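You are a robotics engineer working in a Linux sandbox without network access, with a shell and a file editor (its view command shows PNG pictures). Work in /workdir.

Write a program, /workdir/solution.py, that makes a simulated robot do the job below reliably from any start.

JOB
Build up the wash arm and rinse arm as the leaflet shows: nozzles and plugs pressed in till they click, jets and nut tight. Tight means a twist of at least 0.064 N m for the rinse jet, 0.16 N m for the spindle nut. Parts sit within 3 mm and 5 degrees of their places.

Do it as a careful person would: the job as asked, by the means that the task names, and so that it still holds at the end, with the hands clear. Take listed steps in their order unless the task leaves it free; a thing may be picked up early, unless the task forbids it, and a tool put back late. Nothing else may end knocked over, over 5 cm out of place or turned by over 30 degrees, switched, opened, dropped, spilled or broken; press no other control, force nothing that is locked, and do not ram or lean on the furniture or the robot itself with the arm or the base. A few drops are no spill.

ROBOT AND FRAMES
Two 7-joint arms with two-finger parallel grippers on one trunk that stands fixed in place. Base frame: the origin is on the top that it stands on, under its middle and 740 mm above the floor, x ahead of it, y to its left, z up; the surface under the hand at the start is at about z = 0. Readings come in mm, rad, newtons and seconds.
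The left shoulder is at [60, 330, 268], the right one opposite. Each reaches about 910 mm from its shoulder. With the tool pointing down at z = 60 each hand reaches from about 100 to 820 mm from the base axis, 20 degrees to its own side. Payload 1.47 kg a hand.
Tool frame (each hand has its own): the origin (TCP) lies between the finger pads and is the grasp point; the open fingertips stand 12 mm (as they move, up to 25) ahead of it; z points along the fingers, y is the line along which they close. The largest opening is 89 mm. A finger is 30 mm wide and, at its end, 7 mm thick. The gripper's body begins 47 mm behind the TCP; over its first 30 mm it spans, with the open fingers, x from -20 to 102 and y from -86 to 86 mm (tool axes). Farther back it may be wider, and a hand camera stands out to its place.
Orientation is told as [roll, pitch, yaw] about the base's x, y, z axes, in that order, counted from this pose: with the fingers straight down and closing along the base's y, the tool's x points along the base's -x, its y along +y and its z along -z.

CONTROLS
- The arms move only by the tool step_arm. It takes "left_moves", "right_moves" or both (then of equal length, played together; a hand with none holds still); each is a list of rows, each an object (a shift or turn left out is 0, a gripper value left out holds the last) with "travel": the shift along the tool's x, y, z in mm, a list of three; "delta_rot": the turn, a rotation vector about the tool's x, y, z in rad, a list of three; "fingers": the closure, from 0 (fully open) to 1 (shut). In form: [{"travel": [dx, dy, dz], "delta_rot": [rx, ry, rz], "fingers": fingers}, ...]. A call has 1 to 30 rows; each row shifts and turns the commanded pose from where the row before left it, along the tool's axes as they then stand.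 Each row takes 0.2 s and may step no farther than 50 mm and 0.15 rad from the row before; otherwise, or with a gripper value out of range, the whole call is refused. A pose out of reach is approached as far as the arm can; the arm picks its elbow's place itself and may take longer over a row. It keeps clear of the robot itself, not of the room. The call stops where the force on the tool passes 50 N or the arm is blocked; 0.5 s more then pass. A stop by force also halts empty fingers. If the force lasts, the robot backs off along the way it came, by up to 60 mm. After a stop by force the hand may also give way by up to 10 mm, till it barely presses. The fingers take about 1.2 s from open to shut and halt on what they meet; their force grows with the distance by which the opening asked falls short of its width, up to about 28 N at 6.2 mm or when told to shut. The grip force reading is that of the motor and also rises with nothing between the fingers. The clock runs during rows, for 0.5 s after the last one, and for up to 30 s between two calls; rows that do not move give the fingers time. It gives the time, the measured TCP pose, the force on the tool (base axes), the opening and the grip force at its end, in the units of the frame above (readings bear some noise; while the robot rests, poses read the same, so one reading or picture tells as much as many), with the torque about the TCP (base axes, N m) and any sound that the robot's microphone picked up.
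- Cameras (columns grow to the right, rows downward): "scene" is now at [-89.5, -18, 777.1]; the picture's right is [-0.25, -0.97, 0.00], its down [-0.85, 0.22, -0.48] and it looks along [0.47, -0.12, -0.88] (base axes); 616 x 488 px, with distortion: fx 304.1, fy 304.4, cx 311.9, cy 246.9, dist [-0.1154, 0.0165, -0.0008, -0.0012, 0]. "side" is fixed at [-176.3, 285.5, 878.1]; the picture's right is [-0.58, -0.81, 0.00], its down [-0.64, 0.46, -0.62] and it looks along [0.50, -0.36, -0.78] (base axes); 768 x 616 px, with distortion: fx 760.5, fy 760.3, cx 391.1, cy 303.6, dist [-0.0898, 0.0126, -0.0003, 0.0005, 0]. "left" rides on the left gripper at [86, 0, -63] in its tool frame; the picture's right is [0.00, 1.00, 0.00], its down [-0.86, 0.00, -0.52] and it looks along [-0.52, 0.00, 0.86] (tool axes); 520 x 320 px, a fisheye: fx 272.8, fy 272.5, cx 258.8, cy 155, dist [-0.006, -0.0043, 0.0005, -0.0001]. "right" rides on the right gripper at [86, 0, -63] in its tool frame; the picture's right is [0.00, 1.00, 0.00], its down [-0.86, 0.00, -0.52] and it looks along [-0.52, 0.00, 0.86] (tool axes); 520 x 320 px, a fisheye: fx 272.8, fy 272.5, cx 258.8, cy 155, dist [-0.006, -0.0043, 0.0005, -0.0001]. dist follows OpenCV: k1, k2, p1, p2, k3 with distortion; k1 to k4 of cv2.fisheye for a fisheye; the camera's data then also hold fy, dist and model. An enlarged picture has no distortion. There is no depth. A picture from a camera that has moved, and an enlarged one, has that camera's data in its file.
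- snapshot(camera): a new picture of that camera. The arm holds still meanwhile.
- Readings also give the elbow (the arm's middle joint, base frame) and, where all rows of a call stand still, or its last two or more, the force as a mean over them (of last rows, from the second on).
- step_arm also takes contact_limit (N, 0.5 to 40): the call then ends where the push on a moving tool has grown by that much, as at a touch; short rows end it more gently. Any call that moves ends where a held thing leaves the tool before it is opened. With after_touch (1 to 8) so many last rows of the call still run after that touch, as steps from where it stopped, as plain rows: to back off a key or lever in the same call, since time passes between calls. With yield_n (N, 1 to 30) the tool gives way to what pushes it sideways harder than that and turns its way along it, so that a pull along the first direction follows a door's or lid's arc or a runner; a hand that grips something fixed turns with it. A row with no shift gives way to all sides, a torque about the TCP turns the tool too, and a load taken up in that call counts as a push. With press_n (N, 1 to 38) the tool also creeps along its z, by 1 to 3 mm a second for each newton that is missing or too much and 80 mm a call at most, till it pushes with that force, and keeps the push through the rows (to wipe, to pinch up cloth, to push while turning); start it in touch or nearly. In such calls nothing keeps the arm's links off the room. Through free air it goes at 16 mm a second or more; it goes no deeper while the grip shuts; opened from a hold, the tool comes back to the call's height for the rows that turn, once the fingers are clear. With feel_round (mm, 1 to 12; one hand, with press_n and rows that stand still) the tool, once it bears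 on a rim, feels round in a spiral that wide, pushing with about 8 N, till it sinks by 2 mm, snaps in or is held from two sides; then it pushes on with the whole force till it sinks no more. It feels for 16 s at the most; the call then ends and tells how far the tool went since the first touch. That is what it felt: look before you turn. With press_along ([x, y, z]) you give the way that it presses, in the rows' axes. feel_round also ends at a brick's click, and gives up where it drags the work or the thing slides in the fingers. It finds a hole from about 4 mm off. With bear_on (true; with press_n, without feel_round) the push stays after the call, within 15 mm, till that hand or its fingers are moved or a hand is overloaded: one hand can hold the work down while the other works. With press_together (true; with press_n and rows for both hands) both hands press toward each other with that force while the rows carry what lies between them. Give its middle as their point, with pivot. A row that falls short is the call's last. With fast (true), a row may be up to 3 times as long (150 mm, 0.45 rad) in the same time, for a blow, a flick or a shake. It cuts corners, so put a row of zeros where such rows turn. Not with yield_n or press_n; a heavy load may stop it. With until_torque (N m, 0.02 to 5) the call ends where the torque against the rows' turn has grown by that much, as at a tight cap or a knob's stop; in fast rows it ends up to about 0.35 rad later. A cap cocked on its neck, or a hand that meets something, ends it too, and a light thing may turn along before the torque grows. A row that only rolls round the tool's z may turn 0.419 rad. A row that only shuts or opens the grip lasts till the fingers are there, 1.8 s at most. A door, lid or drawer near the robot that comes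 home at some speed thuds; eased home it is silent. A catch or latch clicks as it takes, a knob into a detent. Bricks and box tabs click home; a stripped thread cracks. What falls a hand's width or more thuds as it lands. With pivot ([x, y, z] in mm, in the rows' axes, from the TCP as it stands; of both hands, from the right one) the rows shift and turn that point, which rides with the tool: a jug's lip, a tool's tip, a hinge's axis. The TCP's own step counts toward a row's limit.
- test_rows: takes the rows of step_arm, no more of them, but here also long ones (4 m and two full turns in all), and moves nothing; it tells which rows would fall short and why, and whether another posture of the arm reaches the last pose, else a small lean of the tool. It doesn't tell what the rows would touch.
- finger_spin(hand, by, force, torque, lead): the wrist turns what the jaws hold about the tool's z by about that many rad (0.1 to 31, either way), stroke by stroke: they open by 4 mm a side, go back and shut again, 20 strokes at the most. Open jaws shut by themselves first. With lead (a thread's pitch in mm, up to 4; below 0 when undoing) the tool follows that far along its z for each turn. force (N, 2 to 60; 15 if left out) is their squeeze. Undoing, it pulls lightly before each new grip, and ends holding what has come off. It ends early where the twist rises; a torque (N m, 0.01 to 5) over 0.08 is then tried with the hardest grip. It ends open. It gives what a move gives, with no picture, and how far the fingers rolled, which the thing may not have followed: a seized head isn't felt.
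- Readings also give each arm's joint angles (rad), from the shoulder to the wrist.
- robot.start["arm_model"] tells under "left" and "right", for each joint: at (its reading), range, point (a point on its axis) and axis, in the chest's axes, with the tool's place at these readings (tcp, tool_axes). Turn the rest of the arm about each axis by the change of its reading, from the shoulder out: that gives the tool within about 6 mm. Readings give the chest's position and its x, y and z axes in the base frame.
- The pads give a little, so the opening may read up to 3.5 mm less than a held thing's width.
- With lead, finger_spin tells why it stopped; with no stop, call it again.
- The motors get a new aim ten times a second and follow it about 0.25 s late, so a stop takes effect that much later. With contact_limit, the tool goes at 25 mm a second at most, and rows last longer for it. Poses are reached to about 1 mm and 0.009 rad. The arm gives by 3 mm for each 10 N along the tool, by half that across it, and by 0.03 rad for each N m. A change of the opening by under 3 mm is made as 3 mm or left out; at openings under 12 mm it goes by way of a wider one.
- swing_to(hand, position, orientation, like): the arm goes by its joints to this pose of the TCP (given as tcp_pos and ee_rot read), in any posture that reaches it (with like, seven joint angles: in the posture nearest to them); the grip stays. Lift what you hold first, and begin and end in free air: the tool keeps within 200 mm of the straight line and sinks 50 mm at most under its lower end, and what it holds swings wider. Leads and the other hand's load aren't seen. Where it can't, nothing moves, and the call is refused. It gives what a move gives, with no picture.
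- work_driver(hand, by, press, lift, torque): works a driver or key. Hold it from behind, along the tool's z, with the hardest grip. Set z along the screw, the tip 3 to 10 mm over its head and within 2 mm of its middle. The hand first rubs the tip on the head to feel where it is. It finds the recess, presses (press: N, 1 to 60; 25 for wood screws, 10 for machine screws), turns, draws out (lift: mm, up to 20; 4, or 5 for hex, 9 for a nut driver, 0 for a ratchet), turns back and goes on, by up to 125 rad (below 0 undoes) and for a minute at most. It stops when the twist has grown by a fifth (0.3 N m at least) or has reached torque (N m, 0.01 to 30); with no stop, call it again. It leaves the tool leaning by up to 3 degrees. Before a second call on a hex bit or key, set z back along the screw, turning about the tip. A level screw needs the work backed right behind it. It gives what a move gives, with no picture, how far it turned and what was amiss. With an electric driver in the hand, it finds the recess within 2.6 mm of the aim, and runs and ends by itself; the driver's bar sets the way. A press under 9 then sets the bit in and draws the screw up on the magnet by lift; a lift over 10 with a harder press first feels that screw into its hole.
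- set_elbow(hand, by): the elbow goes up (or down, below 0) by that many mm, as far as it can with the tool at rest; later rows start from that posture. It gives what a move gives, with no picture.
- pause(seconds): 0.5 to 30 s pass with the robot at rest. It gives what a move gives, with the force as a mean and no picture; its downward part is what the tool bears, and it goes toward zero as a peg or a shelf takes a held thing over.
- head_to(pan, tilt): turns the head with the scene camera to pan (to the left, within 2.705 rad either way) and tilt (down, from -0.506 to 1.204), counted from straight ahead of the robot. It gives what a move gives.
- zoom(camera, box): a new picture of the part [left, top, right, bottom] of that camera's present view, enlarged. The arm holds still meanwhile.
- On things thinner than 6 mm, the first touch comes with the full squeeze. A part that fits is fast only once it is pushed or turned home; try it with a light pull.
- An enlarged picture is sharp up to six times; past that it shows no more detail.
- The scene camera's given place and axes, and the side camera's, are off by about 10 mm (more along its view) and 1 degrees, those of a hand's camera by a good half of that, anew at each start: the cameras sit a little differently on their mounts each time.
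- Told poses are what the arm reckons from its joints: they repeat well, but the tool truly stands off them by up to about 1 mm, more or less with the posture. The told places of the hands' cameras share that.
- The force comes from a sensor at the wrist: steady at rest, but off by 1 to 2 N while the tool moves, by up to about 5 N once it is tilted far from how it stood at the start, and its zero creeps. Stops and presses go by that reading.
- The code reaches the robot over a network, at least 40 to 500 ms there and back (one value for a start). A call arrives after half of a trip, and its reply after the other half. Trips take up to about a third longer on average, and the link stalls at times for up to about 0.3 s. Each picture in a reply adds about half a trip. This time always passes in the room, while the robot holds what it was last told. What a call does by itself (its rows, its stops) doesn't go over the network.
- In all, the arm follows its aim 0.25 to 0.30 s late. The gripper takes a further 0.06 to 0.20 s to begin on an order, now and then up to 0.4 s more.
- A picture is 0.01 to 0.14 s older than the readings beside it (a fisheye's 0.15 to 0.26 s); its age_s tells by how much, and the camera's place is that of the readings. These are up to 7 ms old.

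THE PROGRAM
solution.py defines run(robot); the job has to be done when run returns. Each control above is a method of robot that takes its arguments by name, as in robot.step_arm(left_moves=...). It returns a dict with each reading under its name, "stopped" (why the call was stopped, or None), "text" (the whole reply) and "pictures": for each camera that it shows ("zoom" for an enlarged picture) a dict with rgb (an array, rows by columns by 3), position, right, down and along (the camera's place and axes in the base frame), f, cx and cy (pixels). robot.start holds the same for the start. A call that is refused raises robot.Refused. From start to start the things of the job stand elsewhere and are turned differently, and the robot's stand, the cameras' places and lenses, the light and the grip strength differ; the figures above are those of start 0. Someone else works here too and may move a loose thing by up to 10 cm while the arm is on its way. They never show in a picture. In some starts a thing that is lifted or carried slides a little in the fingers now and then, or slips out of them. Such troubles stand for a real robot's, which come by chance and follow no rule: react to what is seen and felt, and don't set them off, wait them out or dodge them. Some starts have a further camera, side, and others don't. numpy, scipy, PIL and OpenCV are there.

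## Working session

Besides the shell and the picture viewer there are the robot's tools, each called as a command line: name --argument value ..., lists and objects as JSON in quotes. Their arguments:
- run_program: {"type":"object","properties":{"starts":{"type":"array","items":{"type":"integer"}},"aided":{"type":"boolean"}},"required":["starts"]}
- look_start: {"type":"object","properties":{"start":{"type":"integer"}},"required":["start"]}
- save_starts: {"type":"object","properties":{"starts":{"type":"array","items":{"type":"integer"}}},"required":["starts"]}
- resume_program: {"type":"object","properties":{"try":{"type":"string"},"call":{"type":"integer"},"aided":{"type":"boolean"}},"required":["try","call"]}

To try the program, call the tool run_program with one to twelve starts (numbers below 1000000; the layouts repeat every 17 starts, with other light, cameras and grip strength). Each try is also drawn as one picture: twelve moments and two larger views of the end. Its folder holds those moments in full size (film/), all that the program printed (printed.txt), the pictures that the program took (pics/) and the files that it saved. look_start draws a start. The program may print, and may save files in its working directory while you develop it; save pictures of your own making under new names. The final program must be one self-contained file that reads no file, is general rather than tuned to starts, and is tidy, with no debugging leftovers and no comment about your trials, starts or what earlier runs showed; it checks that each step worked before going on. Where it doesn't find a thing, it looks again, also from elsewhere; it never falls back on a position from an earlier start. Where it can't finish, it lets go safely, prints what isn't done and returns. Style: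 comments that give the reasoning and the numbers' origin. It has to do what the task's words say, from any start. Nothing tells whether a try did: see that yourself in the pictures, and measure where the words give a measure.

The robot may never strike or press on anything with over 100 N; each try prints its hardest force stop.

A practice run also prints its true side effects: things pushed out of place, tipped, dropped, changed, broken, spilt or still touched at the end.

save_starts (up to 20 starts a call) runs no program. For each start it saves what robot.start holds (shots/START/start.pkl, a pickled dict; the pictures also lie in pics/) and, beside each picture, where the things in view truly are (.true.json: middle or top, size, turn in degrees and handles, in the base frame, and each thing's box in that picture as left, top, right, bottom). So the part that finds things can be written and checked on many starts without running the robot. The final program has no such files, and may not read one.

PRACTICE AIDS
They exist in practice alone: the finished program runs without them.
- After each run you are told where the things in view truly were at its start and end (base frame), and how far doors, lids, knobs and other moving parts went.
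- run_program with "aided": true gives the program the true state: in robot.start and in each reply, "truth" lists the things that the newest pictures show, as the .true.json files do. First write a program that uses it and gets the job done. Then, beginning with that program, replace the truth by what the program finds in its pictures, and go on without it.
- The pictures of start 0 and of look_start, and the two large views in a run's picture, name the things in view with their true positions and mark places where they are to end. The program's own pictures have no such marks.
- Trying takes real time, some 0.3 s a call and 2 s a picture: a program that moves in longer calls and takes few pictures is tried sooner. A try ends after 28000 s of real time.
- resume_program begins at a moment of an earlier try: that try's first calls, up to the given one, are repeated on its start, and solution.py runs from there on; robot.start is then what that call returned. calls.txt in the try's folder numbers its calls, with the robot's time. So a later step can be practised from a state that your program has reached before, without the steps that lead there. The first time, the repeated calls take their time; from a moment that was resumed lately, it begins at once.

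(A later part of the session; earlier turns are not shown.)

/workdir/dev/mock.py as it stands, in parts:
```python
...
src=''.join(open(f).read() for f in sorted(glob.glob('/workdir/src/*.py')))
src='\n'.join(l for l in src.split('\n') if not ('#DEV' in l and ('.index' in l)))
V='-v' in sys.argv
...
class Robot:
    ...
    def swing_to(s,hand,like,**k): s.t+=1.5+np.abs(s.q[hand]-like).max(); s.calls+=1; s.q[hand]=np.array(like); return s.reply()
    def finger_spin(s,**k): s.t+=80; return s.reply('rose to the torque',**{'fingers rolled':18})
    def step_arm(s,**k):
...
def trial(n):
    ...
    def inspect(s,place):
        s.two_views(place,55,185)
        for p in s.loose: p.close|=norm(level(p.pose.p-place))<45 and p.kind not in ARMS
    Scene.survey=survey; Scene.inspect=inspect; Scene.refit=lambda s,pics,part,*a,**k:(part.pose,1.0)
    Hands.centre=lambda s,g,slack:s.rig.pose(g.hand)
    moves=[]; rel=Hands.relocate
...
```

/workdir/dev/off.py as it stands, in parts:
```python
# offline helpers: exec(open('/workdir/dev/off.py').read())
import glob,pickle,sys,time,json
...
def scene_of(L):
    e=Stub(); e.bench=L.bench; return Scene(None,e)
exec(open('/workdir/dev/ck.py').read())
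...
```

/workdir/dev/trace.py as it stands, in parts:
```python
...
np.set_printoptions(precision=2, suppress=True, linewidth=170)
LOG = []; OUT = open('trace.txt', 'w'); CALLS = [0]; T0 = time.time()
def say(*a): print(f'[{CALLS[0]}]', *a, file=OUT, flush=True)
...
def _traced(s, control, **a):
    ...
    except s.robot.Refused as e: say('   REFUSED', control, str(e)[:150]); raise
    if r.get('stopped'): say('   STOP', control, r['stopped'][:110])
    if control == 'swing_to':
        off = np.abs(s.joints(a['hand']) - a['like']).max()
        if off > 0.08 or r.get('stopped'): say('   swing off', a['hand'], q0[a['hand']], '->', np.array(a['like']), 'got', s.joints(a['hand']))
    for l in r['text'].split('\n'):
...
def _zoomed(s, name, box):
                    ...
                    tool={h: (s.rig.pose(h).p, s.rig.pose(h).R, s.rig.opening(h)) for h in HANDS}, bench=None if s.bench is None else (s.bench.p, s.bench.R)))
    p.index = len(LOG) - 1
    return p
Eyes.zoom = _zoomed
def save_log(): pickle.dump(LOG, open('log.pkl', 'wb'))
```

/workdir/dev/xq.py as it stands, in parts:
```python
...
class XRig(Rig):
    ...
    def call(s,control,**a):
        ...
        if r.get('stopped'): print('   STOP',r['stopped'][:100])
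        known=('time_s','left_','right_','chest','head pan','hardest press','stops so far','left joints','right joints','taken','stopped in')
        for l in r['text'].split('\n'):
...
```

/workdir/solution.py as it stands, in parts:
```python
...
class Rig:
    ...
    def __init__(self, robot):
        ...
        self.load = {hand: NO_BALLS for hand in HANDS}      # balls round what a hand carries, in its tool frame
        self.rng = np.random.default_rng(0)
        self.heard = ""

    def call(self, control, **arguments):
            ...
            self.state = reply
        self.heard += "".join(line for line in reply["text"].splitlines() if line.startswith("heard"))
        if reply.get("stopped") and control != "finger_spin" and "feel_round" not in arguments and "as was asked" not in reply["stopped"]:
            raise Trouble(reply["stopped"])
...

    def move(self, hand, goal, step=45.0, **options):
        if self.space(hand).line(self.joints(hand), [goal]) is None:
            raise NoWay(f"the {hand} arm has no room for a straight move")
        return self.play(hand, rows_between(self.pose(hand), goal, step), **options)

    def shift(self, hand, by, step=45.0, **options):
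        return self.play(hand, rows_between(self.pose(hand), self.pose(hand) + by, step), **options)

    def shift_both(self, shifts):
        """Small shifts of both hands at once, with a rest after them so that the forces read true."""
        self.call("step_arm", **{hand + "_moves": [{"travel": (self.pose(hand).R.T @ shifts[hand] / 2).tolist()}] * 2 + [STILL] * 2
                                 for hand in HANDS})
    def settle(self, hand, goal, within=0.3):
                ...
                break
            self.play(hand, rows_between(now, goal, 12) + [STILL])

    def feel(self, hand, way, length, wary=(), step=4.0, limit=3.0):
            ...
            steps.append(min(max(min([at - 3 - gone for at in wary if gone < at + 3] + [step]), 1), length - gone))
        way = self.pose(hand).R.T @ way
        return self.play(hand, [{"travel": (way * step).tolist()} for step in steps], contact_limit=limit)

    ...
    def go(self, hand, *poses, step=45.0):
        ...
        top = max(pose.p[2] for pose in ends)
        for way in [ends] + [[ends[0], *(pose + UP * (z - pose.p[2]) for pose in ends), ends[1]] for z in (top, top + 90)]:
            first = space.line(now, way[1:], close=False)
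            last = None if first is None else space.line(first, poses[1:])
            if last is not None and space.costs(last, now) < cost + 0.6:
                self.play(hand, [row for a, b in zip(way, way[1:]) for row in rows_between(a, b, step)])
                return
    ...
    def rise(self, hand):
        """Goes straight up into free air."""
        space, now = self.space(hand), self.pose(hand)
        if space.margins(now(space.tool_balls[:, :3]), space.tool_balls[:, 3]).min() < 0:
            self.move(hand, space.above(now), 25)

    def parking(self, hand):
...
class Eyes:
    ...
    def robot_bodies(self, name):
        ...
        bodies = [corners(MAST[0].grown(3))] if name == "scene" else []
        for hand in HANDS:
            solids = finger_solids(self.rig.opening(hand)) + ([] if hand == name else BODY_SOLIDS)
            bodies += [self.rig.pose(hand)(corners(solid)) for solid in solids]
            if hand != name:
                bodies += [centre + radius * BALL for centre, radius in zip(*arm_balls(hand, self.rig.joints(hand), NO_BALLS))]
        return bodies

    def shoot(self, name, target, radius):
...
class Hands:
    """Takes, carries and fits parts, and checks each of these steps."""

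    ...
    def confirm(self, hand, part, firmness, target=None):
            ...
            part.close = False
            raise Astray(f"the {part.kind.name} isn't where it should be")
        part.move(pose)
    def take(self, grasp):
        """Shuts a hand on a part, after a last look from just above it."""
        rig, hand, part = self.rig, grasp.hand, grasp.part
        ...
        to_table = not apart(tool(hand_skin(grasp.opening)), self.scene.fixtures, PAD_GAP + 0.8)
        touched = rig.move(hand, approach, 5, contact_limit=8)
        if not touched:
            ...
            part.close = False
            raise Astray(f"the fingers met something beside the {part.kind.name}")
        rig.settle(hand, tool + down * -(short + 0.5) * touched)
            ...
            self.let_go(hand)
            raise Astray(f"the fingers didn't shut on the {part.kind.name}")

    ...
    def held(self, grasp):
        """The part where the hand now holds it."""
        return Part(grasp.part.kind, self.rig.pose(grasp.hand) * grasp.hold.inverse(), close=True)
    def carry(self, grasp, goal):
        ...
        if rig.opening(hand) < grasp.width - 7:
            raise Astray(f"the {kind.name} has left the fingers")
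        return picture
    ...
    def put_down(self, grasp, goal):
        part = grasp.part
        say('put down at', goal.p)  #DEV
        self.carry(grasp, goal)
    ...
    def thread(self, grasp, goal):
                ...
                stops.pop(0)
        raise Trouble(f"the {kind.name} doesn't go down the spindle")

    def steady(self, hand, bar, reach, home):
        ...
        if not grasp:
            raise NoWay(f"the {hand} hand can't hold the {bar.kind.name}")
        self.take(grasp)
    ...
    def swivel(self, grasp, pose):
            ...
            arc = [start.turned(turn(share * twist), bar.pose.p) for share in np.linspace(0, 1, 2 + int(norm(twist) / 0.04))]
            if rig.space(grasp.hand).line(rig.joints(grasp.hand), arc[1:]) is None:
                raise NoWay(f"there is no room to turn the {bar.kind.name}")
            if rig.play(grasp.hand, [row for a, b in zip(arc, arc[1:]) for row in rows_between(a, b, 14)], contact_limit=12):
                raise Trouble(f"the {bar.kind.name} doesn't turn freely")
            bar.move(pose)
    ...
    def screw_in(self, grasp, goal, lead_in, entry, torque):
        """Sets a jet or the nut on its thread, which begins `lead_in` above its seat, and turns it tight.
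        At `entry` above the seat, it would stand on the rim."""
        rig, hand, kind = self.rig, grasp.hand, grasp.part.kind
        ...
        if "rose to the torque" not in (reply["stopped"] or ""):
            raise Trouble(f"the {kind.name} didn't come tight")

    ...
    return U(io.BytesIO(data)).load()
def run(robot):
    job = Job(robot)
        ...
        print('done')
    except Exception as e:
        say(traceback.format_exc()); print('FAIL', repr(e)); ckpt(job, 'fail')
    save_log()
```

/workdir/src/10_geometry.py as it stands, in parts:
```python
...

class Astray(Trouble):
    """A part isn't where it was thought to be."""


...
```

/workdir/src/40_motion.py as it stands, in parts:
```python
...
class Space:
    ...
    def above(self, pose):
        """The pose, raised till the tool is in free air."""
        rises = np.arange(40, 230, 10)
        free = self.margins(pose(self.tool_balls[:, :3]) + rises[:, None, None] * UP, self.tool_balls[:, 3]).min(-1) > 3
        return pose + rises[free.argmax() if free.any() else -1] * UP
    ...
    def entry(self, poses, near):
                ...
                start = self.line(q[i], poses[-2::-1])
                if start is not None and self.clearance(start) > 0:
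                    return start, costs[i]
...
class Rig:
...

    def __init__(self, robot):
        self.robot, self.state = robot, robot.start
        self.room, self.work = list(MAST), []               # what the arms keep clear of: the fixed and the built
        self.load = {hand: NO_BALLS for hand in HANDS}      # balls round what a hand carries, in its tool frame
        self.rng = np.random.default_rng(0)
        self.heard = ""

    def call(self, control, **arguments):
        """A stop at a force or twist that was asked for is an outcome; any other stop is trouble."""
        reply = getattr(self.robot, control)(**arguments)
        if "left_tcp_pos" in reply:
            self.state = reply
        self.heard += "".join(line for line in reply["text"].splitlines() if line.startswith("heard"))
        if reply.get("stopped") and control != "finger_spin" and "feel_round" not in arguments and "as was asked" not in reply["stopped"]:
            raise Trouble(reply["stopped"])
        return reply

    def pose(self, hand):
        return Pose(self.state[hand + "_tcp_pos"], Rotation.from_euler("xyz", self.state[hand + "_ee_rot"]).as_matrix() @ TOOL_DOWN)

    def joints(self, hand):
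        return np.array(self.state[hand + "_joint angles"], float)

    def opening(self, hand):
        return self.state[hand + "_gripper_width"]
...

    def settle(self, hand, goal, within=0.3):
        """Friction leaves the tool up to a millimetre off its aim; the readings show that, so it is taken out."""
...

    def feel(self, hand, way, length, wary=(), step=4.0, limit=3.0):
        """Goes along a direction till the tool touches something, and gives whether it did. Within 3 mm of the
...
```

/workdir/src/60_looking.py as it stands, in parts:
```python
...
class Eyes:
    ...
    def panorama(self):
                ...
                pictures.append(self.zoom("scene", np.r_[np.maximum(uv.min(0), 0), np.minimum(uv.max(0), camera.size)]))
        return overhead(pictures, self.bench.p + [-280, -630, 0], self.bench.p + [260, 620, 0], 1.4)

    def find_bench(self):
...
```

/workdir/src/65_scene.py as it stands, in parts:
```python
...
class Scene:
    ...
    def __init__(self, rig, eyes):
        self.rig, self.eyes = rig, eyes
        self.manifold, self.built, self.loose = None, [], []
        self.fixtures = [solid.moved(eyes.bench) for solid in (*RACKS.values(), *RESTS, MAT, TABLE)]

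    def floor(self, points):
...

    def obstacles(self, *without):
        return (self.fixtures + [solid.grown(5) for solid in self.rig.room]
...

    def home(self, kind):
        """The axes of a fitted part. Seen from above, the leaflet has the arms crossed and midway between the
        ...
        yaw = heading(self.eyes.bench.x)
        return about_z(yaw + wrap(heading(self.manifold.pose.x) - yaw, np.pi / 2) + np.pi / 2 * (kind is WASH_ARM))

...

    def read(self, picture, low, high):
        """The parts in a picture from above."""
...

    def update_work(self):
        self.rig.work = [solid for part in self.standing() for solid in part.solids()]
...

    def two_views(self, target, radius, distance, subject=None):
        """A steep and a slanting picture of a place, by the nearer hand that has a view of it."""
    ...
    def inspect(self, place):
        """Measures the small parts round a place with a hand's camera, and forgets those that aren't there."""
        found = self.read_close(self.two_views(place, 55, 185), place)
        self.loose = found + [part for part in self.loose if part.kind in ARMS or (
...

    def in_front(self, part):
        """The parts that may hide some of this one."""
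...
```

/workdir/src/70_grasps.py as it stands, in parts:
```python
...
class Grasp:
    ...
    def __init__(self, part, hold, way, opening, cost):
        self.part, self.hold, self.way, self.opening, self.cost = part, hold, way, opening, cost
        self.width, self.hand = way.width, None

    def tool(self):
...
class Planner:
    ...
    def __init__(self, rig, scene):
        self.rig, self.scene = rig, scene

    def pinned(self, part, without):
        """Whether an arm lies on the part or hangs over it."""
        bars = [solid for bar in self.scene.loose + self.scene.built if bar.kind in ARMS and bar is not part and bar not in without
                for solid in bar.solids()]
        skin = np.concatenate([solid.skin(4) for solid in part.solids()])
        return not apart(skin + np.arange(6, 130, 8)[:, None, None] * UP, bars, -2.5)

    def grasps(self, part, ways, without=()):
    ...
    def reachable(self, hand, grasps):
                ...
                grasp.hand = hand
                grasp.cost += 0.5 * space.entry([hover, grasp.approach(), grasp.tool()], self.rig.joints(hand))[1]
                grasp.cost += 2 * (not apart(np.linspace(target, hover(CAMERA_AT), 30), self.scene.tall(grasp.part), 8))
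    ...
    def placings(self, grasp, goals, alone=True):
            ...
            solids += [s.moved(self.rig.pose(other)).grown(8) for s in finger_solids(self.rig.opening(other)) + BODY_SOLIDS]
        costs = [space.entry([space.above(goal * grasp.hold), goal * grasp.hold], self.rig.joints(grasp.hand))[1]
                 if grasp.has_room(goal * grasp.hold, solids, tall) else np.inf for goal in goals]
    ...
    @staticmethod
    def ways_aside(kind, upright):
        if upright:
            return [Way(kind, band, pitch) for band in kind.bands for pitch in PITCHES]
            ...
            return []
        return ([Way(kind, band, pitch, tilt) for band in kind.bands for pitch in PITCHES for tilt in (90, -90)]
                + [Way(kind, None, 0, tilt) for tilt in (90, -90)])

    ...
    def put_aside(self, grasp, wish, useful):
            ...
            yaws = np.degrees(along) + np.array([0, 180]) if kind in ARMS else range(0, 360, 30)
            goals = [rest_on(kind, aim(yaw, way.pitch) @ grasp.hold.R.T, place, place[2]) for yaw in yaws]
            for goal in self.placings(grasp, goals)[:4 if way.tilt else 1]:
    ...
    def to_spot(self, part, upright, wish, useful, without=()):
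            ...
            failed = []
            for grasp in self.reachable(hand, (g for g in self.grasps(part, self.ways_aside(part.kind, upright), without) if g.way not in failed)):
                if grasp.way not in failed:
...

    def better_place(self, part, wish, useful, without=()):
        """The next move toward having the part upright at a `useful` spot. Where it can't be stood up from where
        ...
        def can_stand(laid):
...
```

```bash
cd /workdir && dev/tr.sh 027_start0 215; echo; dev/tr.sh 027_start5 285; dev/tr.sh 027_start0 0 214 | grep 'in hand\|centre\|True'; dev/tr.sh 027_start5 0 284 | grep 'in hand\|centre\|True'
```

```text
[217] in hand [-0.35 0.01 0.08] [-0.04 0.36 -0.] 0.88 w 58.0 pic 40
[217] refit manifold[370.2 -99.8 0.] t0 a1 s0.84 by [0. 0. 0.] [0. 0. 0.] 0.0 pic 40
[222] lower 131.0 -> 3 False [-0.67 2.39 3.74] [-0.1 -0.2 -3.4]
[224] centre [4.7 -3.2] 4.5
[229] centre [2.19 -7.01] 4.5
[236] lower 3.1 -> -5 True [-0.18 1.4 -0.16] [0.5 -0.2 -3.4]
[241] refit wash[370.2 -99.8 69.] t0 a91 s0.82 by [0.41 0.75 -0.37] [-0.11 -1.19 0.04] 0.73 pic 41
[241] ===== bearing bush t 358 real 298 cpu 13
[250] inspect [230.41 37.81 34.5] [bush[231.4 38.1 34.2] t0 a0 s0.90]
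[250] take left bush[231.4 38.1 34.2] t0 a0 s0.90 lean 0.0 (0, 0, 38) spot [0. 0. 21.36] 50 1.39
[254] refit bush[231.4 38.1 34.2] t0 a0 s0.90 by [0.33 0.33 -0.01] [0.18 -0.06 -0.76] 0.87 pic 44
[259] touched False False 0.52 [-0.01 -0.67 0.52]
[264] grip 36.0 38 27.4 [-0.37 0.27 0.97]
[269] in hand [0.15 -0.03 0.89] [-0.01 0.31 -0.] 0.79 w 36.0 pic 45
[269] refit manifold[370.2 -99.8 0.] t0 a1 s0.84 by [-0.34 -1.25 -0.03] [-0.01 -0.01 -0.36] 0.79 pic 45
[273] lower 110.0 -> 89.0 False [-0.03 -0.01 88.84] [0.2 0.2 0.6]
[274] lower 88.8 -> 74.0 False [0.17 -0.01 74.34] [0.2 0.3 0.3]
[275] lower 74.3 -> 25 True [0.07 -0.71 71.64] [-0.1 -0.3 0.7]
[278] centre [1.87 -2.75] 2.5
[283] centre [0.74 -5.11] 2.5
[290] lower 74.2 -> 25 False [-0.15 0.16 24.34] [0.3 0.2 0.4]
[294] lower 24.3 -> 3 True [0.05 0.46 18.94] [-0.1 0.2 0.8]
[297] centre [0. -1.05] 0.5
[302] centre [0.9 -0.23] 0.5
[309] lower 19.6 -> 3 True [-0.09 -0.27 19.44] [0. 0.8 1.3]
[312] centre [0.41 -0.8] 0.5
[317] centre [0.58 -0.55] 0.5
[324] lower 21.7 -> 3 True [-0.52 -0.17 21.04] [0.9 0.9 -0.5]
[327] centre [0.15 0.03] 0.5
[329] centre [0.92 0.02] 0.5
<run_path>.Trouble: the bearing bush doesn't go down the spindle

[291] refit wash[494.1 149.9 31.] t1 a90 s0.92? by [0.67 -0.13 -2.7] [-0.32 0.73 -0.58] 0.87 pic 52
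[291] take left wash[494.7 149.8 28.3] t0 a90 s0.87 lean 40.0 (-40, 0, 58) spot [-7.5 0. 12.98] 70 1.88
[293] swing off left [-0.95 -0.09 1.06 2.24 0.41 0.96 1.43] -> [-0.66 0. 0.78 2.26 0.6 0.91 0.22] got [-0.85 0.01 0.97 2.26 0.6 0.91 0.22]
[297] refit wash[494.7 149.8 28.3] t0 a90 s0.87 by [0.15 0.18 0.01] [0.07 0.01 0.1] 0.89 pic 54
[299] touched False False -0.19 [-0.22 -0.35 -0.19]
[304] grip 58.1 58 27.5 [0.26 0.17 0.57]
<run_path>.Trouble: stopped (left hand): the held thing left the tool; the commanded pose is now the measured one
[106] in hand [-1.96 -0.17 0.75] [-0.01 -0.58 -0.01] 0.67 w 49.3 pic 30
[112] lower 10.6 -> 3 True [0.3 -0.89 8.36] [-0.2 0. 0.4]
[115] centre [12.39 -10.6] 11.5
[120] centre [13.96 -9.91] 11.5
[128] lower 2.8 -> -5 True [0.08 -0.7 0.46] [-0.4 0.4 0.6]
[157] in hand [0.33 -0.03 0.23] [0.01 -0.26 0.] 0.85 w 46.1 pic 35
[169] lower 86.2 -> 3 True [-0.19 -0.01 81.77] [-0.3 -0.9 -0.4]
[172] centre [3.37 -1.83] 2.5
[177] centre [2.04 -2.97] 2.5
[185] lower 2.8 -> -5 True [0.08 0.11 -1.23] [-0.1 -0.4 0.7]
[97] in hand [-1.76 -0.05 0.97] [-0.01 0.81 -0.01] 0.62 w 49.0 pic 30
[110] lower 2.7 -> -5 True [0.13 0.52 0.66] [0.1 0. 0.3]
[140] in hand [-0.48 0. 0.3] [0. -0.68 0.] 0.78 w 45.2 pic 35
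[156] lower 2.3 -> -5 True [0.35 0.31 -0.09] [0.4 -0.3 0.5]
[188] in hand [-0.59 -0.09 0.02] [0. -0.19 0.] 0.96 w 37.2 pic 40
[195] lower 6.1 -> -6 True [-0.23 -0.14 -0.06] [0. 0.3 0.]
[217] touched True True -0.93 [-0.21 0.79 -0.93]
[227] in hand [-0.52 0.28 -0.46] [0.02 0.27 -0.] 0.94 w 20.9 pic 45
[235] lower 6.0 -> -6 True [-0.34 -0.7 0.25] [0.2 -0.2 0.5]
[257] touched True True -1.21 [-0.33 0.17 -1.21]
[267] in hand [-0.68 0.13 -0.36] [0.01 0.05 -0.] 0.94 w 20.5 pic 50
[275] lower 5.8 -> -6 True [-0.05 -0.24 -0.3] [-0.6 -0.2 -0.1]
```

```bash
cd /workdir && cat dev/sub.py && python3 - <<'EOF'
exec(open('/workdir/dev/sub.py').read())
# ---- motion: commanded axes, tolerant rise
sub('40','''        self.rng = np.random.default_rng(0)
        self.heard = ""
''','''        self.axes = {hand: self.pose(hand).R for hand in HANDS}     # as commanded; the measured ones lag by up to 0.01 rad
        self.rng = np.random.default_rng(0)
        self.heard = ""
''')
sub('40','''        self.heard += "".join(line for line in reply["text"].splitlines() if line.startswith("heard"))
''','''        for hand in HANDS:
            for row in arguments.get(hand + "_moves", ()):
                self.axes[hand] = self.axes[hand] @ turn(row.get("delta_rot", [0, 0, 0]))
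            if reply.get("stopped") or arguments.get("hand") == hand:
                self.axes[hand] = self.pose(hand).R
        self.heard += "".join(line for line in reply["text"].splitlines() if line.startswith("heard"))
''')
sub('40','''    def move(self, hand, goal, step=45.0, **options):
        if self.space(hand).line(self.joints(hand), [goal]) is None:
            raise NoWay(f"the {hand} arm has no room for a straight move")
        return self.play(hand, rows_between(self.pose(hand), goal, step), **options)

    def shift(self, hand, by, step=45.0, **options):
        return self.play(hand, rows_between(self.pose(hand), self.pose(hand) + by, step), **options)
''','''    def rows(self, hand, poses, step):
        """The rows of straight moves through some poses."""
        lag = Pose([0, 0, 0], self.pose(hand).R.T @ self.axes[hand])
        way = [pose * lag for pose in (self.pose(hand), *poses)]
        return [row for a, b in zip(way, way[1:]) for row in rows_between(a, b, step)]

    def move(self, hand, poses, step, **options):
        if self.space(hand).line(self.joints(hand), poses) is None:
            raise NoWay(f"the {hand} arm has no room for a straight move")
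        return self.play(hand, self.rows(hand, poses, step), **options)

    def shift(self, hand, by, step=45.0, **options):
        return self.play(hand, self.rows(hand, [self.pose(hand) + by], step), **options)
''')
sub('40','''(self.pose(hand).R.T @ shifts[hand] / 2)''','''(self.axes[hand].T @ shifts[hand] / 2)''')
sub('40','''self.play(hand, rows_between(now, goal, 12) + [STILL])''','''self.play(hand, self.rows(hand, [goal], 12) + [STILL])''')
sub('40','''        way = self.pose(hand).R.T @ way
''','''        way = self.axes[hand].T @ way
''')
sub('40','''        for way in [ends] + [[ends[0], *(pose + UP * (z - pose.p[2]) for pose in ends), ends[1]] for z in (top, top + 90)]:
            first = space.line(now, way[1:], close=False)
''','''        for way in [ends[1:]] + [[*(pose + UP * (z - pose.p[2]) for pose in ends), ends[1]] for z in (top, top + 90)]:
            first = space.line(now, way, close=False)
''')
sub('40','''self.play(hand, [row for a, b in zip(way, way[1:]) for row in rows_between(a, b, step)])''','''self.play(hand, self.rows(hand, way, step))''')
sub('40','''        """Goes straight up into free air."""
        space, now = self.space(hand), self.pose(hand)
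        if space.margins(now(space.tool_balls[:, :3]), space.tool_balls[:, 3]).min() < 0:
            self.move(hand, space.above(now), 25)
''','''        """Goes straight up into free air, or as far toward it as the arm can."""
        space, now = self.space(hand), self.pose(hand)
        if space.margins(now(space.tool_balls[:, :3]), space.tool_balls[:, 3]).min() < 0:
            for height in np.arange(space.above(now).p[2] - now.p[2], 0, -8):
                if space.line(self.joints(hand), [now + height * UP]) is not None:
                    self.shift(hand, height * UP, 25)
                    return
''')
sub('75','rig.move(hand, approach, 5, contact_limit=8)','rig.move(hand, [approach], 5, contact_limit=8)')
sub('75','''            if rig.space(grasp.hand).line(rig.joints(grasp.hand), arc[1:]) is None:
                raise NoWay(f"there is no room to turn the {bar.kind.name}")
            if rig.play(grasp.hand, [row for a, b in zip(arc, arc[1:]) for row in rows_between(a, b, 14)], contact_limit=12):
''','''            if rig.move(grasp.hand, arc[1:], 14, contact_limit=12):
''')
s=open('/workdir/dev/trace.py').read()
s=s.replace("LOG = [];","LOG = []; MOVES = [];").replace("    if r.get('stopped'): say('   STOP', control, r['stopped'][:110])","""    MOVES.append((CALLS[0], control, a, {k: v for k, v in r.items() if k not in ('pictures', 'text')}, r['text'] if r.get('stopped') or 'press_n' in a else ''))
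    if r.get('stopped') and 'as was asked' not in r['stopped']: say('   STOP', control, r['stopped'][:110])""")
s=s.replace("    if control == 'swing_to':\n        off = np.abs(s.joints(a['hand']) - a['like']).max()\n        if off > 0.08","    if control == 'swing_to':\n        off = np.abs(s.joints(a['hand']) - a['like']).max()\n        if off > 0.3")
s=s.replace("def save_log(): pickle.dump(LOG, open('log.pkl', 'wb'))","def save_log(): pickle.dump(LOG, open('log.pkl', 'wb')); pickle.dump(MOVES, open('moves.pkl', 'wb'))")
open('/workdir/dev/trace.py','w').write(s)
EOF
cat > dev/resume.sh <<'EOF'
#!/bin/bash
# dev/resume.sh run ckpt bodyfile : builds solution.py that unpacks the checkpoint into `job` and runs the body
cd /workdir && { echo "import base64"; echo "CK = '$(base64 -w0 runs/$1/ck_$2.pkl)'"; echo "def run(robot):"; echo "    job = unpack(base64.b64decode(CK), robot); CALLS[0] = $2; rig, scene, hands = job.rig, job.scene, job.hands"; echo "    if not hasattr(rig, 'axes'): rig.axes = {h: rig.pose(h).R for h in HANDS}"; echo "    try:"; sed 's/^/        /' $3; echo "    except Exception as e:"; echo "        say(traceback.format_exc()); print('FAIL', repr(e)); ckpt(job, 'fail')"; echo "    save_log()"; } > /tmp/runfile.py && dev/build.sh /tmp/runfile.py
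EOF
chmod +x dev/resume.sh
cat > /tmp/body.py <<'EOF'
seat = job.seats[3]
def thread(s, grasp, goal):
    hand = grasp.hand
    s.lower(grasp, goal, 89); s.lower(grasp, goal, 79)
    goal = goal + level(s.centre(grasp, 2.5).p - (goal * grasp.hold).p)
    s.lower(grasp, goal, 66); s.lower(grasp, goal, 26); rig.settle(hand, goal * grasp.hold + 26 * UP)
    for k in range(22):
        rig.play(hand, [{"travel": (rig.axes[hand].T @ (-1.25 * UP)).tolist()}, STILL, STILL])
        say('step', rig.pose(hand).p - (goal * grasp.hold).p, rig.force(hand))
        if norm(rig.force(hand)) > 14: break
Hands.thread = thread
job.mount(seat)
# hysteresis data
h = 'left'
for ax in range(3):
    for d in [0.5] * 6 + [-0.5] * 8 + [0.5] * 4:
        rig.play(h, [{"travel": (rig.axes[h].T @ (d * np.eye(3)[ax])).tolist()}, STILL])
EOF
dev/resume.sh 027_start0 241 /tmp/body.py; sed -n 238,244p runs/027_start0/calls.txt | cut -c1-200
```

```text
def sub(f,a,b,n=1):
    f='/workdir/src/'+f if not f.startswith('/') else f
    import glob; f=glob.glob(f+'*')[0] if not f.endswith('.py') else f
    s=open(f).read(); assert s.count(a)>=1,(f,a[:60]); assert n==0 or s.count(a)==1,('many',f,a[:60]); open(f,'w').write(s.replace(a,b))
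238 356.0 s step_arm
239 357.3 s step_arm
240 358.2 s step_arm
241 358.4 s zoom
242 359.9 s swing_to
243 361.3 s swing_to
244 363.7 s swing_to
```

resume_program --try "027_start0" --call 241 --aided true

```text
start 0: the program ran to its end; ended at 522 s after 129 calls; force stops 0; side effects: none; picture: runs/028_start0/film.png
truly, at the start (base frame, mm): arm manifold middle [370.0, -100.0, 77.0], turned -90.0 degrees; seal ring middle [315.0, 25.0, 12.0], turned 90.0 degrees; thrust washer middle [405.0, 25.0, 12.0], turned 90.0 degrees; wash arm middle [496.0, -14.0, 29.0], turned -90.0 degrees; bearing bush middle [232.0, 39.0, 24.0], turned 179.0 degrees; spacer sleeve middle [234.0, -116.0, 16.0], turned -29.0 degrees; rinse arm middle [178.0, -152.0, 9.0], turned 92.0 degrees; top washer middle [294.0, -523.0, 4.0], turned -58.0 degrees; wash nozzle middle [229.0, 252.0, 11.0], turned 171.0 degrees; wash nozzle middle [243.0, 152.0, 19.0], turned 9.0 degrees; wash nozzle middle [269.0, 99.0, 19.0], turned -69.0 degrees; wash nozzle middle [310.0, 279.0, 11.0], turned 55.0 degrees; wash nozzle middle [362.0, 297.0, 11.0], turned 164.0 degrees; wash nozzle middle [418.0, 273.0, 11.0], turned 90.0 degrees; end plug middle [192.0, 98.0, 13.0], turned -68.0 degrees; end plug middle [266.0, 201.0, 21.0], turned -86.0 degrees
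truly, at the end (base frame, mm): arm manifold middle [370.0, -100.0, 77.0], turned -90.0 degrees; seal ring middle [370.0, -100.0, 43.0], turned 121.0 degrees; thrust washer middle [371.0, -100.0, 52.0], turned 59.0 degrees; wash arm middle [370.0, -99.0, 69.0], turned -90.0 degrees; bearing bush middle [370.0, -99.0, 76.0], turned -179.0 degrees; spacer sleeve middle [234.0, -116.0, 16.0], turned -29.0 degrees; rinse arm middle [178.0, -152.0, 9.0], turned 92.0 degrees; top washer middle [294.0, -523.0, 4.0], turned -58.0 degrees; wash nozzle middle [229.0, 252.0, 11.0], turned 171.0 degrees; wash nozzle middle [248.0, 153.0, 19.0], turned 11.0 degrees; wash nozzle middle [272.0, 95.0, 19.0], turned -64.0 degrees; wash nozzle middle [310.0, 279.0, 11.0], turned 55.0 degrees; wash nozzle middle [362.0, 297.0, 11.0], turned 164.0 degrees; wash nozzle middle [418.0, 273.0, 11.0], turned 90.0 degrees; end plug middle [192.0, 98.0, 13.0], turned -68.0 degrees; end plug middle [266.0, 201.0, 21.0], turned -86.0 degrees
```

```bash
cd /workdir && dev/tr.sh 028_start0 | tail -42; cat > /tmp/h.py <<'EOF'
import pickle,numpy as np
np.set_printoptions(precision=2,suppress=True,linewidth=170)
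M=pickle.load(open('/workdir/runs/028_start0/moves.pkl','rb'))
p0=np.array(M[-55][3]['left_tcp_pos'])
for ax in range(3):
    P=np.array([m[3]['left_tcp_pos'] for m in M[-54:][ax*18:ax*18+18]])-p0
    print(P.T); p0=p0+P[-1]
print([m[4] for m in M if m[4]][0][:260])
print([m[3].get('truth') for m in M if m[3].get('truth')][-1][:1])
EOF
python3 /tmp/h.py
```

```text
[250] inspect [230.41 37.81 34.5] [bush[231.4 38.2 34.1] t0 a-0 s0.91]
[250] take left bush[231.4 38.2 34.1] t0 a-0 s0.91 lean 0.0 (0, 0, 38) spot [0. 0. 21.36] 50 1.39
[254] refit bush[231.4 38.2 34.1] t0 a-0 s0.91 by [0.12 0.14 -0.02] [0.01 -0.24 -0.2] 0.86 pic 2
[256] touched False False 0.11 [0.57 -0.6 0.11]
[261] grip 37.7 38 27.8 [-0.21 0.53 0.94]
[266] in hand [-0.99 0.16 0.19] [-0.03 0.54 0.] 0.84 w 37.7 pic 3
[266] refit manifold[370.2 -99.8 0.] t0 a1 s0.84 by [-0.52 -1.41 0.01] [-0.01 0.02 -0.] 0.78 pic 3
[267] lower 110.3 -> 89 False [-0.13 0.39 88.74] [0.1 0.1 0.3]
[271] lower 88.7 -> 79 False [0.17 -0.31 79.54] [0.2 0.2 0.4]
[273] centre [3.21 -2.29] 2.5
[278] centre [2.98 -2.75] 2.5
[282] lower 79.4 -> 66 False [0.31 0.04 66.04] [0. 0.2 0.4]
[286] lower 66.0 -> 26 False [0.01 -0.36 25.34] [0.2 0. 0.4]
[290] step [0.01 0.04 24.64] [-0.1 0.2 0.56]
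[291] step [0.11 -0.06 23.94] [0.08 0.16 0.35]
[292] step [-0.09 -0.06 22.54] [0.07 0.2 0.45]
[293] step [0.01 -0.26 21.54] [0.12 0.02 0.41]
[294] step [-0.19 -0.06 20.54] [0.1 0.07 0.44]
[295] step [-0.09 0.34 19.24] [0.22 0.16 0.31]
[296] step [0.11 0.14 18.34] [-0.04 0.35 1.]
[297] step [0.21 0.14 18.14] [-0.86 1.73 4.46]
[298] step [0.21 0.04 17.94] [-1.53 2.79 6.57]
[299] step [-0.19 -0.46 17.74] [-2.07 3.69 8.45]
[300] step [-0.29 0.24 12.24] [-0.31 -0.43 1.55]
[301] step [-0.19 0.24 12.24] [-0.11 -0.44 0.57]
[302] step [0.01 0.44 10.94] [0.17 -0.04 0.5]
[303] step [-0.19 0.44 9.74] [0.23 -0.13 0.5]
[304] step [-0.49 0.54 8.74] [0.26 0.01 0.34]
[305] step [-0.19 0.54 6.34] [0.14 -0.04 0.48]
[306] step [-0.29 0.44 5.24] [0.16 0.13 0.41]
[307] step [-0.59 0.44 4.24] [0.17 0.13 0.52]
[308] step [-0.49 0.54 3.04] [0.24 0.05 0.49]
[309] step [-0.29 0.24 1.94] [0.33 0.1 0.49]
[310] step [-0.59 0.34 0.74] [0.33 -0.05 0.31]
[311] step [-0.49 0.34 -0.36] [0.42 -0.13 0.4]
[316] refit bush[370.2 -99.8 86.5] t0 a1 s0.91 by [-0.55 -0.81 -0.62] [-0.06 -1.97 0.28] 0.71 pic 4Traceback (most recent call last):
  File "/tmp/h.py", line 4, in <module>
    p0=np.array(M[-55][3]['left_tcp_pos'])
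                ~~~~~~~~~^^^^^^^^^^^^^^^^
KeyError: 'left_tcp_pos'
```

```bash
cd /workdir && cat > /tmp/h.py <<'EOF'
import pickle,numpy as np
np.set_printoptions(precision=1,suppress=True,linewidth=170)
A=pickle.load(open('/workdir/runs/028_start0/moves.pkl','rb'))
M=[m for m in A if 'left_tcp_pos' in m[3]]
p0=np.array(M[-55][3]['left_tcp_pos'])
for ax in range(3):
    P=np.array([m[3]['left_tcp_pos'] for m in M[-54:][ax*18:ax*18+18]])-p0
    print(P.T); p0=p0+P[-1]
print([m[4] for m in A if m[4]][0][:300])
print([m[3].get('truth') for m in A if m[3].get('truth')][-1][:1])
for m in M:
    if 267<=m[0]<=289: print(m[0],len(m[2].get('left_moves',[])),np.array(m[3]['left_tcp_pos']),m[3]['left_ee_rot'],end=' | ')
EOF
python3 /tmp/h.py
```

```text
[[ 1.   0.9  1.9  1.9  2.9  2.9  2.9  2.9  1.8  1.8  0.9  0.9 -0.2 -0.2 -0.2 -0.2  0.9  0.8]
 [ 0.1  0.1  0.1  0.1  0.   0.   0.   0.   0.   0.   1.   0.9  1.   1.   1.   1.   1.1  1.1]
 [ 0.3  0.3  0.3  0.4  0.3  0.4  0.3  0.3  0.1  0.   0.2  0.2  0.1  0.1  0.1  0.1  0.   0. ]]
[[ 0.   0.   0.9  0.9  0.9  0.9  0.9  0.9  0.9  0.9  0.9  0.9  0.9  0.9  0.9  0.9  0.9  1.1]
 [ 0.   0.   1.1  1.   1.9  1.9  1.9  1.9  0.7  0.8 -0.1  0.  -1.2 -1.2 -1.2 -1.2  0.   1.1]
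 [ 0.   0.   0.1  0.1  0.   0.   0.   0.  -0.1 -0.1  0.   0.1 -0.2 -0.2 -0.2 -0.2  0.9  0.8]]
[[-0.1 -0.1 -0.1 -0.2 -0.3 -0.2 -0.4 -0.4 -0.2 -0.2 -0.3 -0.3 -0.5 -0.4 -0.4 -0.2 -0.3 -0.1]
 [-0.1 -0.1 -0.3 -0.3 -0.2 -0.4 -0.5 -0.6 -0.4 -0.5 -0.4 -0.5 -0.1 -0.2 -0.2 -0.5 -0.4 -0.6]
 [ 0.   0.   1.1  1.   2.   3.1  1.9  2.   0.9  1.  -0.3 -0.2 -1.2 -1.1 -1.1  0.  -0.1  1. ]]
time_s: 403.2
left_tcp_pos: [371.3, -103.2, 187.4]
left_ee_rot: [-0.005, -0.002, -2.976]
left_contact_force: [0.1, 0.6, 0.6]
left_torque: [-0.01, 0.01, -0.02]
left_gripper_width: 37.7
left_gripper_force: 28.1
left_joint angles: [0.307, 0.321, 0.716, 1.84, -0.237, 1.073, 1.279]
left_elbow: [174.0, 25
[{'name': 'arm manifold', 'centre': [370.0, -100.0, 77.0], 'size': [140.0, 140.0, 138.0], 'yaw': -90.0, 'tilt': 0, 'foot_top_z': [8.0, 146.0]}]
267 6 [370.1 -99.4 196.6] [-0.003, 0.002, -2.971] | 268 2 [370.  -99.4 196.4] [-0.003, 0.002, -2.971] | 269 2 [370.  -99.9 196.4] [0.005, 0.0, -2.96] | 270 2 [ 370.6 -100.1  197.3] [-0.004, -0.002, -2.976] | 271 3 [ 370.4 -100.1  187.4] [-0.004, -0.004, -2.976] | 272 8 [ 371.3 -103.2  187.4] [-0.005, -0.002, -2.976] | 273 8 [370.3 -97.8 187.3] [-0.004, -0.002, -2.976] | 274 2 [ 370.1 -100.1  187.8] [-0.004, -0.002, -2.976] | 275 2 [ 371.2 -100.7  187.4] [-0.004, -0.002, -2.976] | 276 2 [ 370.2 -100.9  186.9] [-0.005, -0.011, -2.976] | 277 8 [ 373.4 -100.   186.8] [-0.005, -0.012, -2.976] | 278 8 [ 367.7 -100.6  187.6] [-0.005, -0.011, -2.976] | 279 2 [ 370.6 -100.5  187.5] [0.005, -0.003, -2.976] | 280 2 [ 370.7 -100.6  187.3] [-0.003, -0.002, -2.976] | 281 2 [ 370.7 -100.6  187.3] [-0.004, -0.002, -2.967] | 282 4 [ 370.9 -100.5  173.9] [-0.005, -0.002, -2.967] | 283 2 [ 370.9 -100.6  174. ] [-0.004, -0.002, -2.967] | 284 2 [ 369.9 -100.4  173.9] [0.005, 0.005, -2.967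] | 285 2 [ 370.8 -100.5  173.8] [-0.005, -0.001, -2.967] | 286 11 [ 370.6 -100.9  133.2] [-0.005, -0.001, -2.965] | 287 2 [ 370.6 -100.6  134. ] [0.003, -0.003, -2.976] | 288 2 [ 370.7 -100.6  133.9] [0.004, -0.004, -2.966] | 289 2 [ 370.5 -100.7  133.9] [-0.004, 0.007, -2.965] | 
```

```bash
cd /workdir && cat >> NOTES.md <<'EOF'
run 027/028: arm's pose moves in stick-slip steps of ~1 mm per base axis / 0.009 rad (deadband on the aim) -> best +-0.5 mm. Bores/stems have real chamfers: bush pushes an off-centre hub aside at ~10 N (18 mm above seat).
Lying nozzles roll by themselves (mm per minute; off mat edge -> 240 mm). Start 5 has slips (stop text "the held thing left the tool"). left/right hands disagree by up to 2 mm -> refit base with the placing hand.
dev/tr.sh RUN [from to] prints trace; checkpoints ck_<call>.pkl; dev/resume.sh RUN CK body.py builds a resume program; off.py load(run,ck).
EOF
python3 - <<'EOF'
exec(open('/workdir/dev/sub.py').read())
sub('10','''class Astray(Trouble):
    """A part isn't where it was thought to be."""
''','''class Dropped(Trouble):
    """A part has left the fingers."""
''')
for f in ('65','75','80'): sub(f,'Astray','Trouble',0)
sub('40','''        if reply.get("stopped") and control != "finger_spin" and "feel_round" not in arguments and "as was asked" not in reply["stopped"]:
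            raise Trouble(reply["stopped"])
''','''        stopped = reply.get("stopped") or ""
        if "left the tool" in stopped:
            raise Dropped(stopped)
        if stopped and "as was asked" not in stopped and control != "finger_spin" and "feel_round" not in arguments:
            raise Trouble(stopped)
''')
s=open('/workdir/src/40_motion.py').read()
a=s.index("    def settle("); b=s.index("    def feel(")
s=s[:a]+'''    def settle(self, hand, goal):
        """Along each of the base's axes the tool sticks, and then slips by a millimetre or 0.009 rad. The readings
        show where that leaves it, so it is nudged along those axes where another such step brings it nearer."""
        for _ in range(4):
            now = self.pose(hand)
            shift, twist = goal.p - now.p, turn_of(goal.R @ now.R.T)
            shift, twist = shift * (np.abs(shift) > [0.6, 0.6, 0.8]), twist * (np.abs(twist) > 0.008)
            if not shift.any() and not twist.any():
                break
            self.play(hand, self.rows(hand, [Pose(now.p + shift, turn(twist) @ now.R)], 12) + [STILL])

'''+s[b:]
open('/workdir/src/40_motion.py','w').write(s)
sub('40','''        rises = np.arange(40, 230, 10)
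        free = self.margins(pose(self.tool_balls[:, :3]) + rises[:, None, None] * UP, self.tool_balls[:, 3]).min(-1) > 3''','''        rises = np.arange(40, 230, 10)
        free = self.margins(pose(self.tool_balls[:, :3]) + rises[:, None, None] * UP, self.tool_balls[:, 3]).min(-1) > 4''')
sub('40','''if start is not None and self.clearance(start) > 0:''','''if start is not None and self.clearance(start) > 2.5:''')

# ---- planner
sub('70','''        self.width, self.hand = way.width, None
''','''        self.width, self.axes, self.hand = way.width, hold.R, None      # the axes stay as planned if the part slides
''')
sub('70','''        self.rig, self.scene = rig, scene

    def pinned''','''        self.rig, self.scene = rig, scene
        self.comfort = np.inf       # the most that a posture may cost
        self.whim = 0.0             # chance is added to the costs when a step is tried again, so that it goes another way

    def posture_cost(self, space, poses):
        cost = space.entry(poses, self.rig.joints(space.hand))[1]
        return cost + self.whim * self.rig.rng.random() if cost < self.comfort else np.inf

    def pinned''')
sub('70','''0.5 * space.entry([hover, grasp.approach(), grasp.tool()], self.rig.joints(hand))[1]''','''0.5 * self.posture_cost(space, [hover, grasp.approach(), grasp.tool()])''')
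sub('70','''        costs = [space.entry([space.above(goal * grasp.hold), goal * grasp.hold], self.rig.joints(grasp.hand))[1]''','''        costs = [self.posture_cost(space, [space.above(goal * grasp.hold), goal * grasp.hold])''')
sub('70','''aim(yaw, way.pitch) @ grasp.hold.R.T''','''aim(yaw, way.pitch) @ grasp.axes.T''')
sub('70','''    def ways_aside(kind, upright):
        if upright:''','''    def ways_aside(part, upright):
        """A part that stands on its head is let go 20 degrees short of lying, and tips the rest of the way itself;
        that leaves room for a better grip."""
        kind = part.kind
        if upright:''')
sub('70','''        return ([Way(kind, band, pitch, tilt) for band in kind.bands for pitch in PITCHES for tilt in (90, -90)]
                + [Way(kind, None, 0, tilt) for tilt in (90, -90)])''','''        lying = 110 if part.tilt() > 135 else 90
        return ([Way(kind, band, pitch, tilt) for band in kind.bands for pitch in PITCHES for tilt in (lying, -lying)]
                + [Way(kind, None, 0, tilt) for tilt in (90, -90)])''')
sub('70','self.ways_aside(part.kind, upright)','self.ways_aside(part, upright)')
s=open('/workdir/src/70_grasps.py').read()
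a=s.index("    def better_place("); b=s.index("    def on_bar(")
s=s[:a]+'''    def better_place(self, part, wish, useful, without=()):
        """The next move toward having the part upright at a `useful` spot. Where it can't be stood up from where
        it lies, or only with the arm twisted up, it is first laid down where it can."""
        def can_stand(laid):
            axes = shortest_turn(laid.pose.z, level(laid.pose.z)) @ laid.pose.R
            laid.pose = rest_on(laid.kind, axes, laid.pose.p, laid.heights()[0])
            return self.can_take(laid, self.ways_aside(laid, True), self.scene.hands_for(laid.pose.p), part)

        for self.comfort in (4.0, np.inf):
            if plan := self.to_spot(part, True, wish, useful, without) or self.to_spot(part, False, part.pose.p, can_stand, without):
                break
        self.comfort = np.inf
        return plan

'''+s[b:]
open('/workdir/src/70_grasps.py','w').write(s)

# ---- scene
s=open('/workdir/src/65_scene.py').read()
a=s.index("    def read(self"); b=s.index("    def update_work(")
s=s[:a]+'''    def unhidden(self, picture, parts):
        """Marks what some parts cover in a picture from the head, and gives a coarser copy of it."""
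        picture.hidden = picture.cover([body for part in parts for body in part.bodies()], 1)
        return overhead([picture], *self.eyes.bounds(), 0.55)

    def follow_built(self, picture):
        """Sees whether the manifold has been moved, and whether the arms on it have swung round."""
        if not self.manifold or self.refit([picture], self.manifold, stiffness([2, 2, 0.01], 0.005), (4, 2.5, 1.5))[1] < 0.4:
            found = self.find_steel(picture, self.unhidden(picture, []), MANIFOLD)
            self.manifold = self.manifold or found
            if found.share > 0.35:
                self.manifold.move(Pose(found.pose.p, self.home(MANIFOLD, found.pose)))
                self.manifold.close = False
        for bar in self.bars()[::-1]:
            views = self.masks([picture], [other for other in self.bars() if other.pose.p[2] > bar.pose.p[2]])
            pose, share, _ = max((fit(views, bar.kind.features[:1], bar.pose.turned(about_z(a), bar.pose.p), stiffness(2, 0.04), (5, 3, 1.5))
                                  for a in np.radians(range(-90, 90, 3))), key=lambda entry: entry[1])
            swing = heading(pose.x) - heading(bar.pose.x)
            print('  swing', bar, np.degrees(wrap(swing)), share)  #DEV
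            if share > 0.5 and abs(wrap(swing)) > 0.01:
                bar.move(bar.pose.turned(about_z(swing), bar.pose.p))

    def read(self, picture):
        """The loose parts in the head's picture."""
        steel = []
        for kind in ARMS:
            if not any(bar.kind is kind for bar in self.bars()):
                steel.append(self.find_steel(picture, self.unhidden(picture, self.standing() + steel), kind))
        self.unhidden(picture, self.standing() + steel)
        return steel + self.find_small([(picture, picture.hidden)], overhead([picture], *self.eyes.bounds(), 0.7))

    def survey(self):
        """Looks the whole bench over with the head."""
        for hand in HANDS:
            self.rig.park(hand)
        picture = self.eyes.panorama()
        self.off_limits(picture)
        self.follow_built(picture)
        known, self.loose = self.loose, []
        for part in self.read(picture):
            same = [old for old in known if old.kind is part.kind and norm(old.pose.p - part.pose.p) < 7]
            self.loose.append(same[0] if same and same[0].close else part)
            known = [old for old in known if old not in same]
        for old in known:       # it may only be hidden from the head, so a hand will look there
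            if self.missing(old.kind) > 0:
                self.loose.append(Part(old.kind, old.pose, 0.0))
        self.update_work()
        print('survey', self.manifold, self.loose)  #DEV
        if not self.manifold.close:
            self.measure(self.manifold)

    def search(self, kind):
        """Looks for parts with the head, and then place by place with the hands' cameras, which see behind the
        built arms and the mast. It pauses after the head's look, and whenever it has found one more of a kind."""
        self.survey()
        yield True
        places = self.eyes.bench([[x, y, 15] for y in (100, -100, 300, -300, 500, -500) for x in (100, -70, -240)])
        for place in places if kind in SMALL_KINDS else []:
            try:
                picture, = self.views(place, 140, 270, count=1)
            except NoWay:
                continue
            found = [part for part in self.read_close([picture], place, 120)
                     if all(norm(level(part.pose.p - other.pose.p)) > 14 for other in self.loose)]
            print('sweep', place, found)  #DEV
            self.loose += found
            if any(part.kind is kind for part in found):
                yield True

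'''+s[b:]
a=s.index("    def two_views("); b=s.index("    def in_front(")
s=s[:a]+'''    def views(self, target, radius, distance, subject=None, count=2):
        """A steep and a slanting picture of a place, by the nearer hand that has a view of it."""
        for hand in self.hands_for(target):
            self.rig.park(OTHER[hand])
            self.rig.fingers(hand, max(self.rig.opening(hand), 40))
            try:
                pictures = []
                for slant in ((0, 28), (36, 48))[:count]:
                    pictures.append(self.eyes.view(hand, target, radius, distance, slant, self.tall(subject) if count > 1 else [], *pictures))
                return pictures
            except NoWay:
                continue
        raise NoWay("neither hand has a view of this place")

    def read_close(self, pictures, place, radius):
        """The small parts round a place in a hand's pictures."""
        large = self.standing() + [part for part in self.loose if part.kind in ARMS]
        for picture in pictures:
            self.off_limits(picture)
        views = self.masks(pictures, large)
        flat = overhead(pictures[:1], place - radius - 25, place + radius + 25, 1.0)
        flat.hidden = flat.cover([body for part in large for body in part.bodies()], 0)
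        expected = [part for part in self.loose if part.kind in SMALL_KINDS and norm(level(part.pose.p - place)) < radius - 5]
        found = [part for part in self.find_small(views, flat, expected) if norm(level(part.pose.p - place)) < radius]
        for i, part in enumerate(found):
            others = [other for other in found if other is not part]
            if any(norm(other.pose.p - part.pose.p) < other.kind.radius + part.kind.radius + 12 for other in others):
                sight = flat, flat.project(part.pose.p)
                found[i] = recognise(self.masks(pictures, large + others), part.kind, sight, self.floors(part.pose.p))
        return found

    def inspect(self, place):
        """Measures the small parts round a place with a hand's camera, and forgets those that aren't there."""
        found = self.read_close(self.views(place, 55, 185), place, 45)
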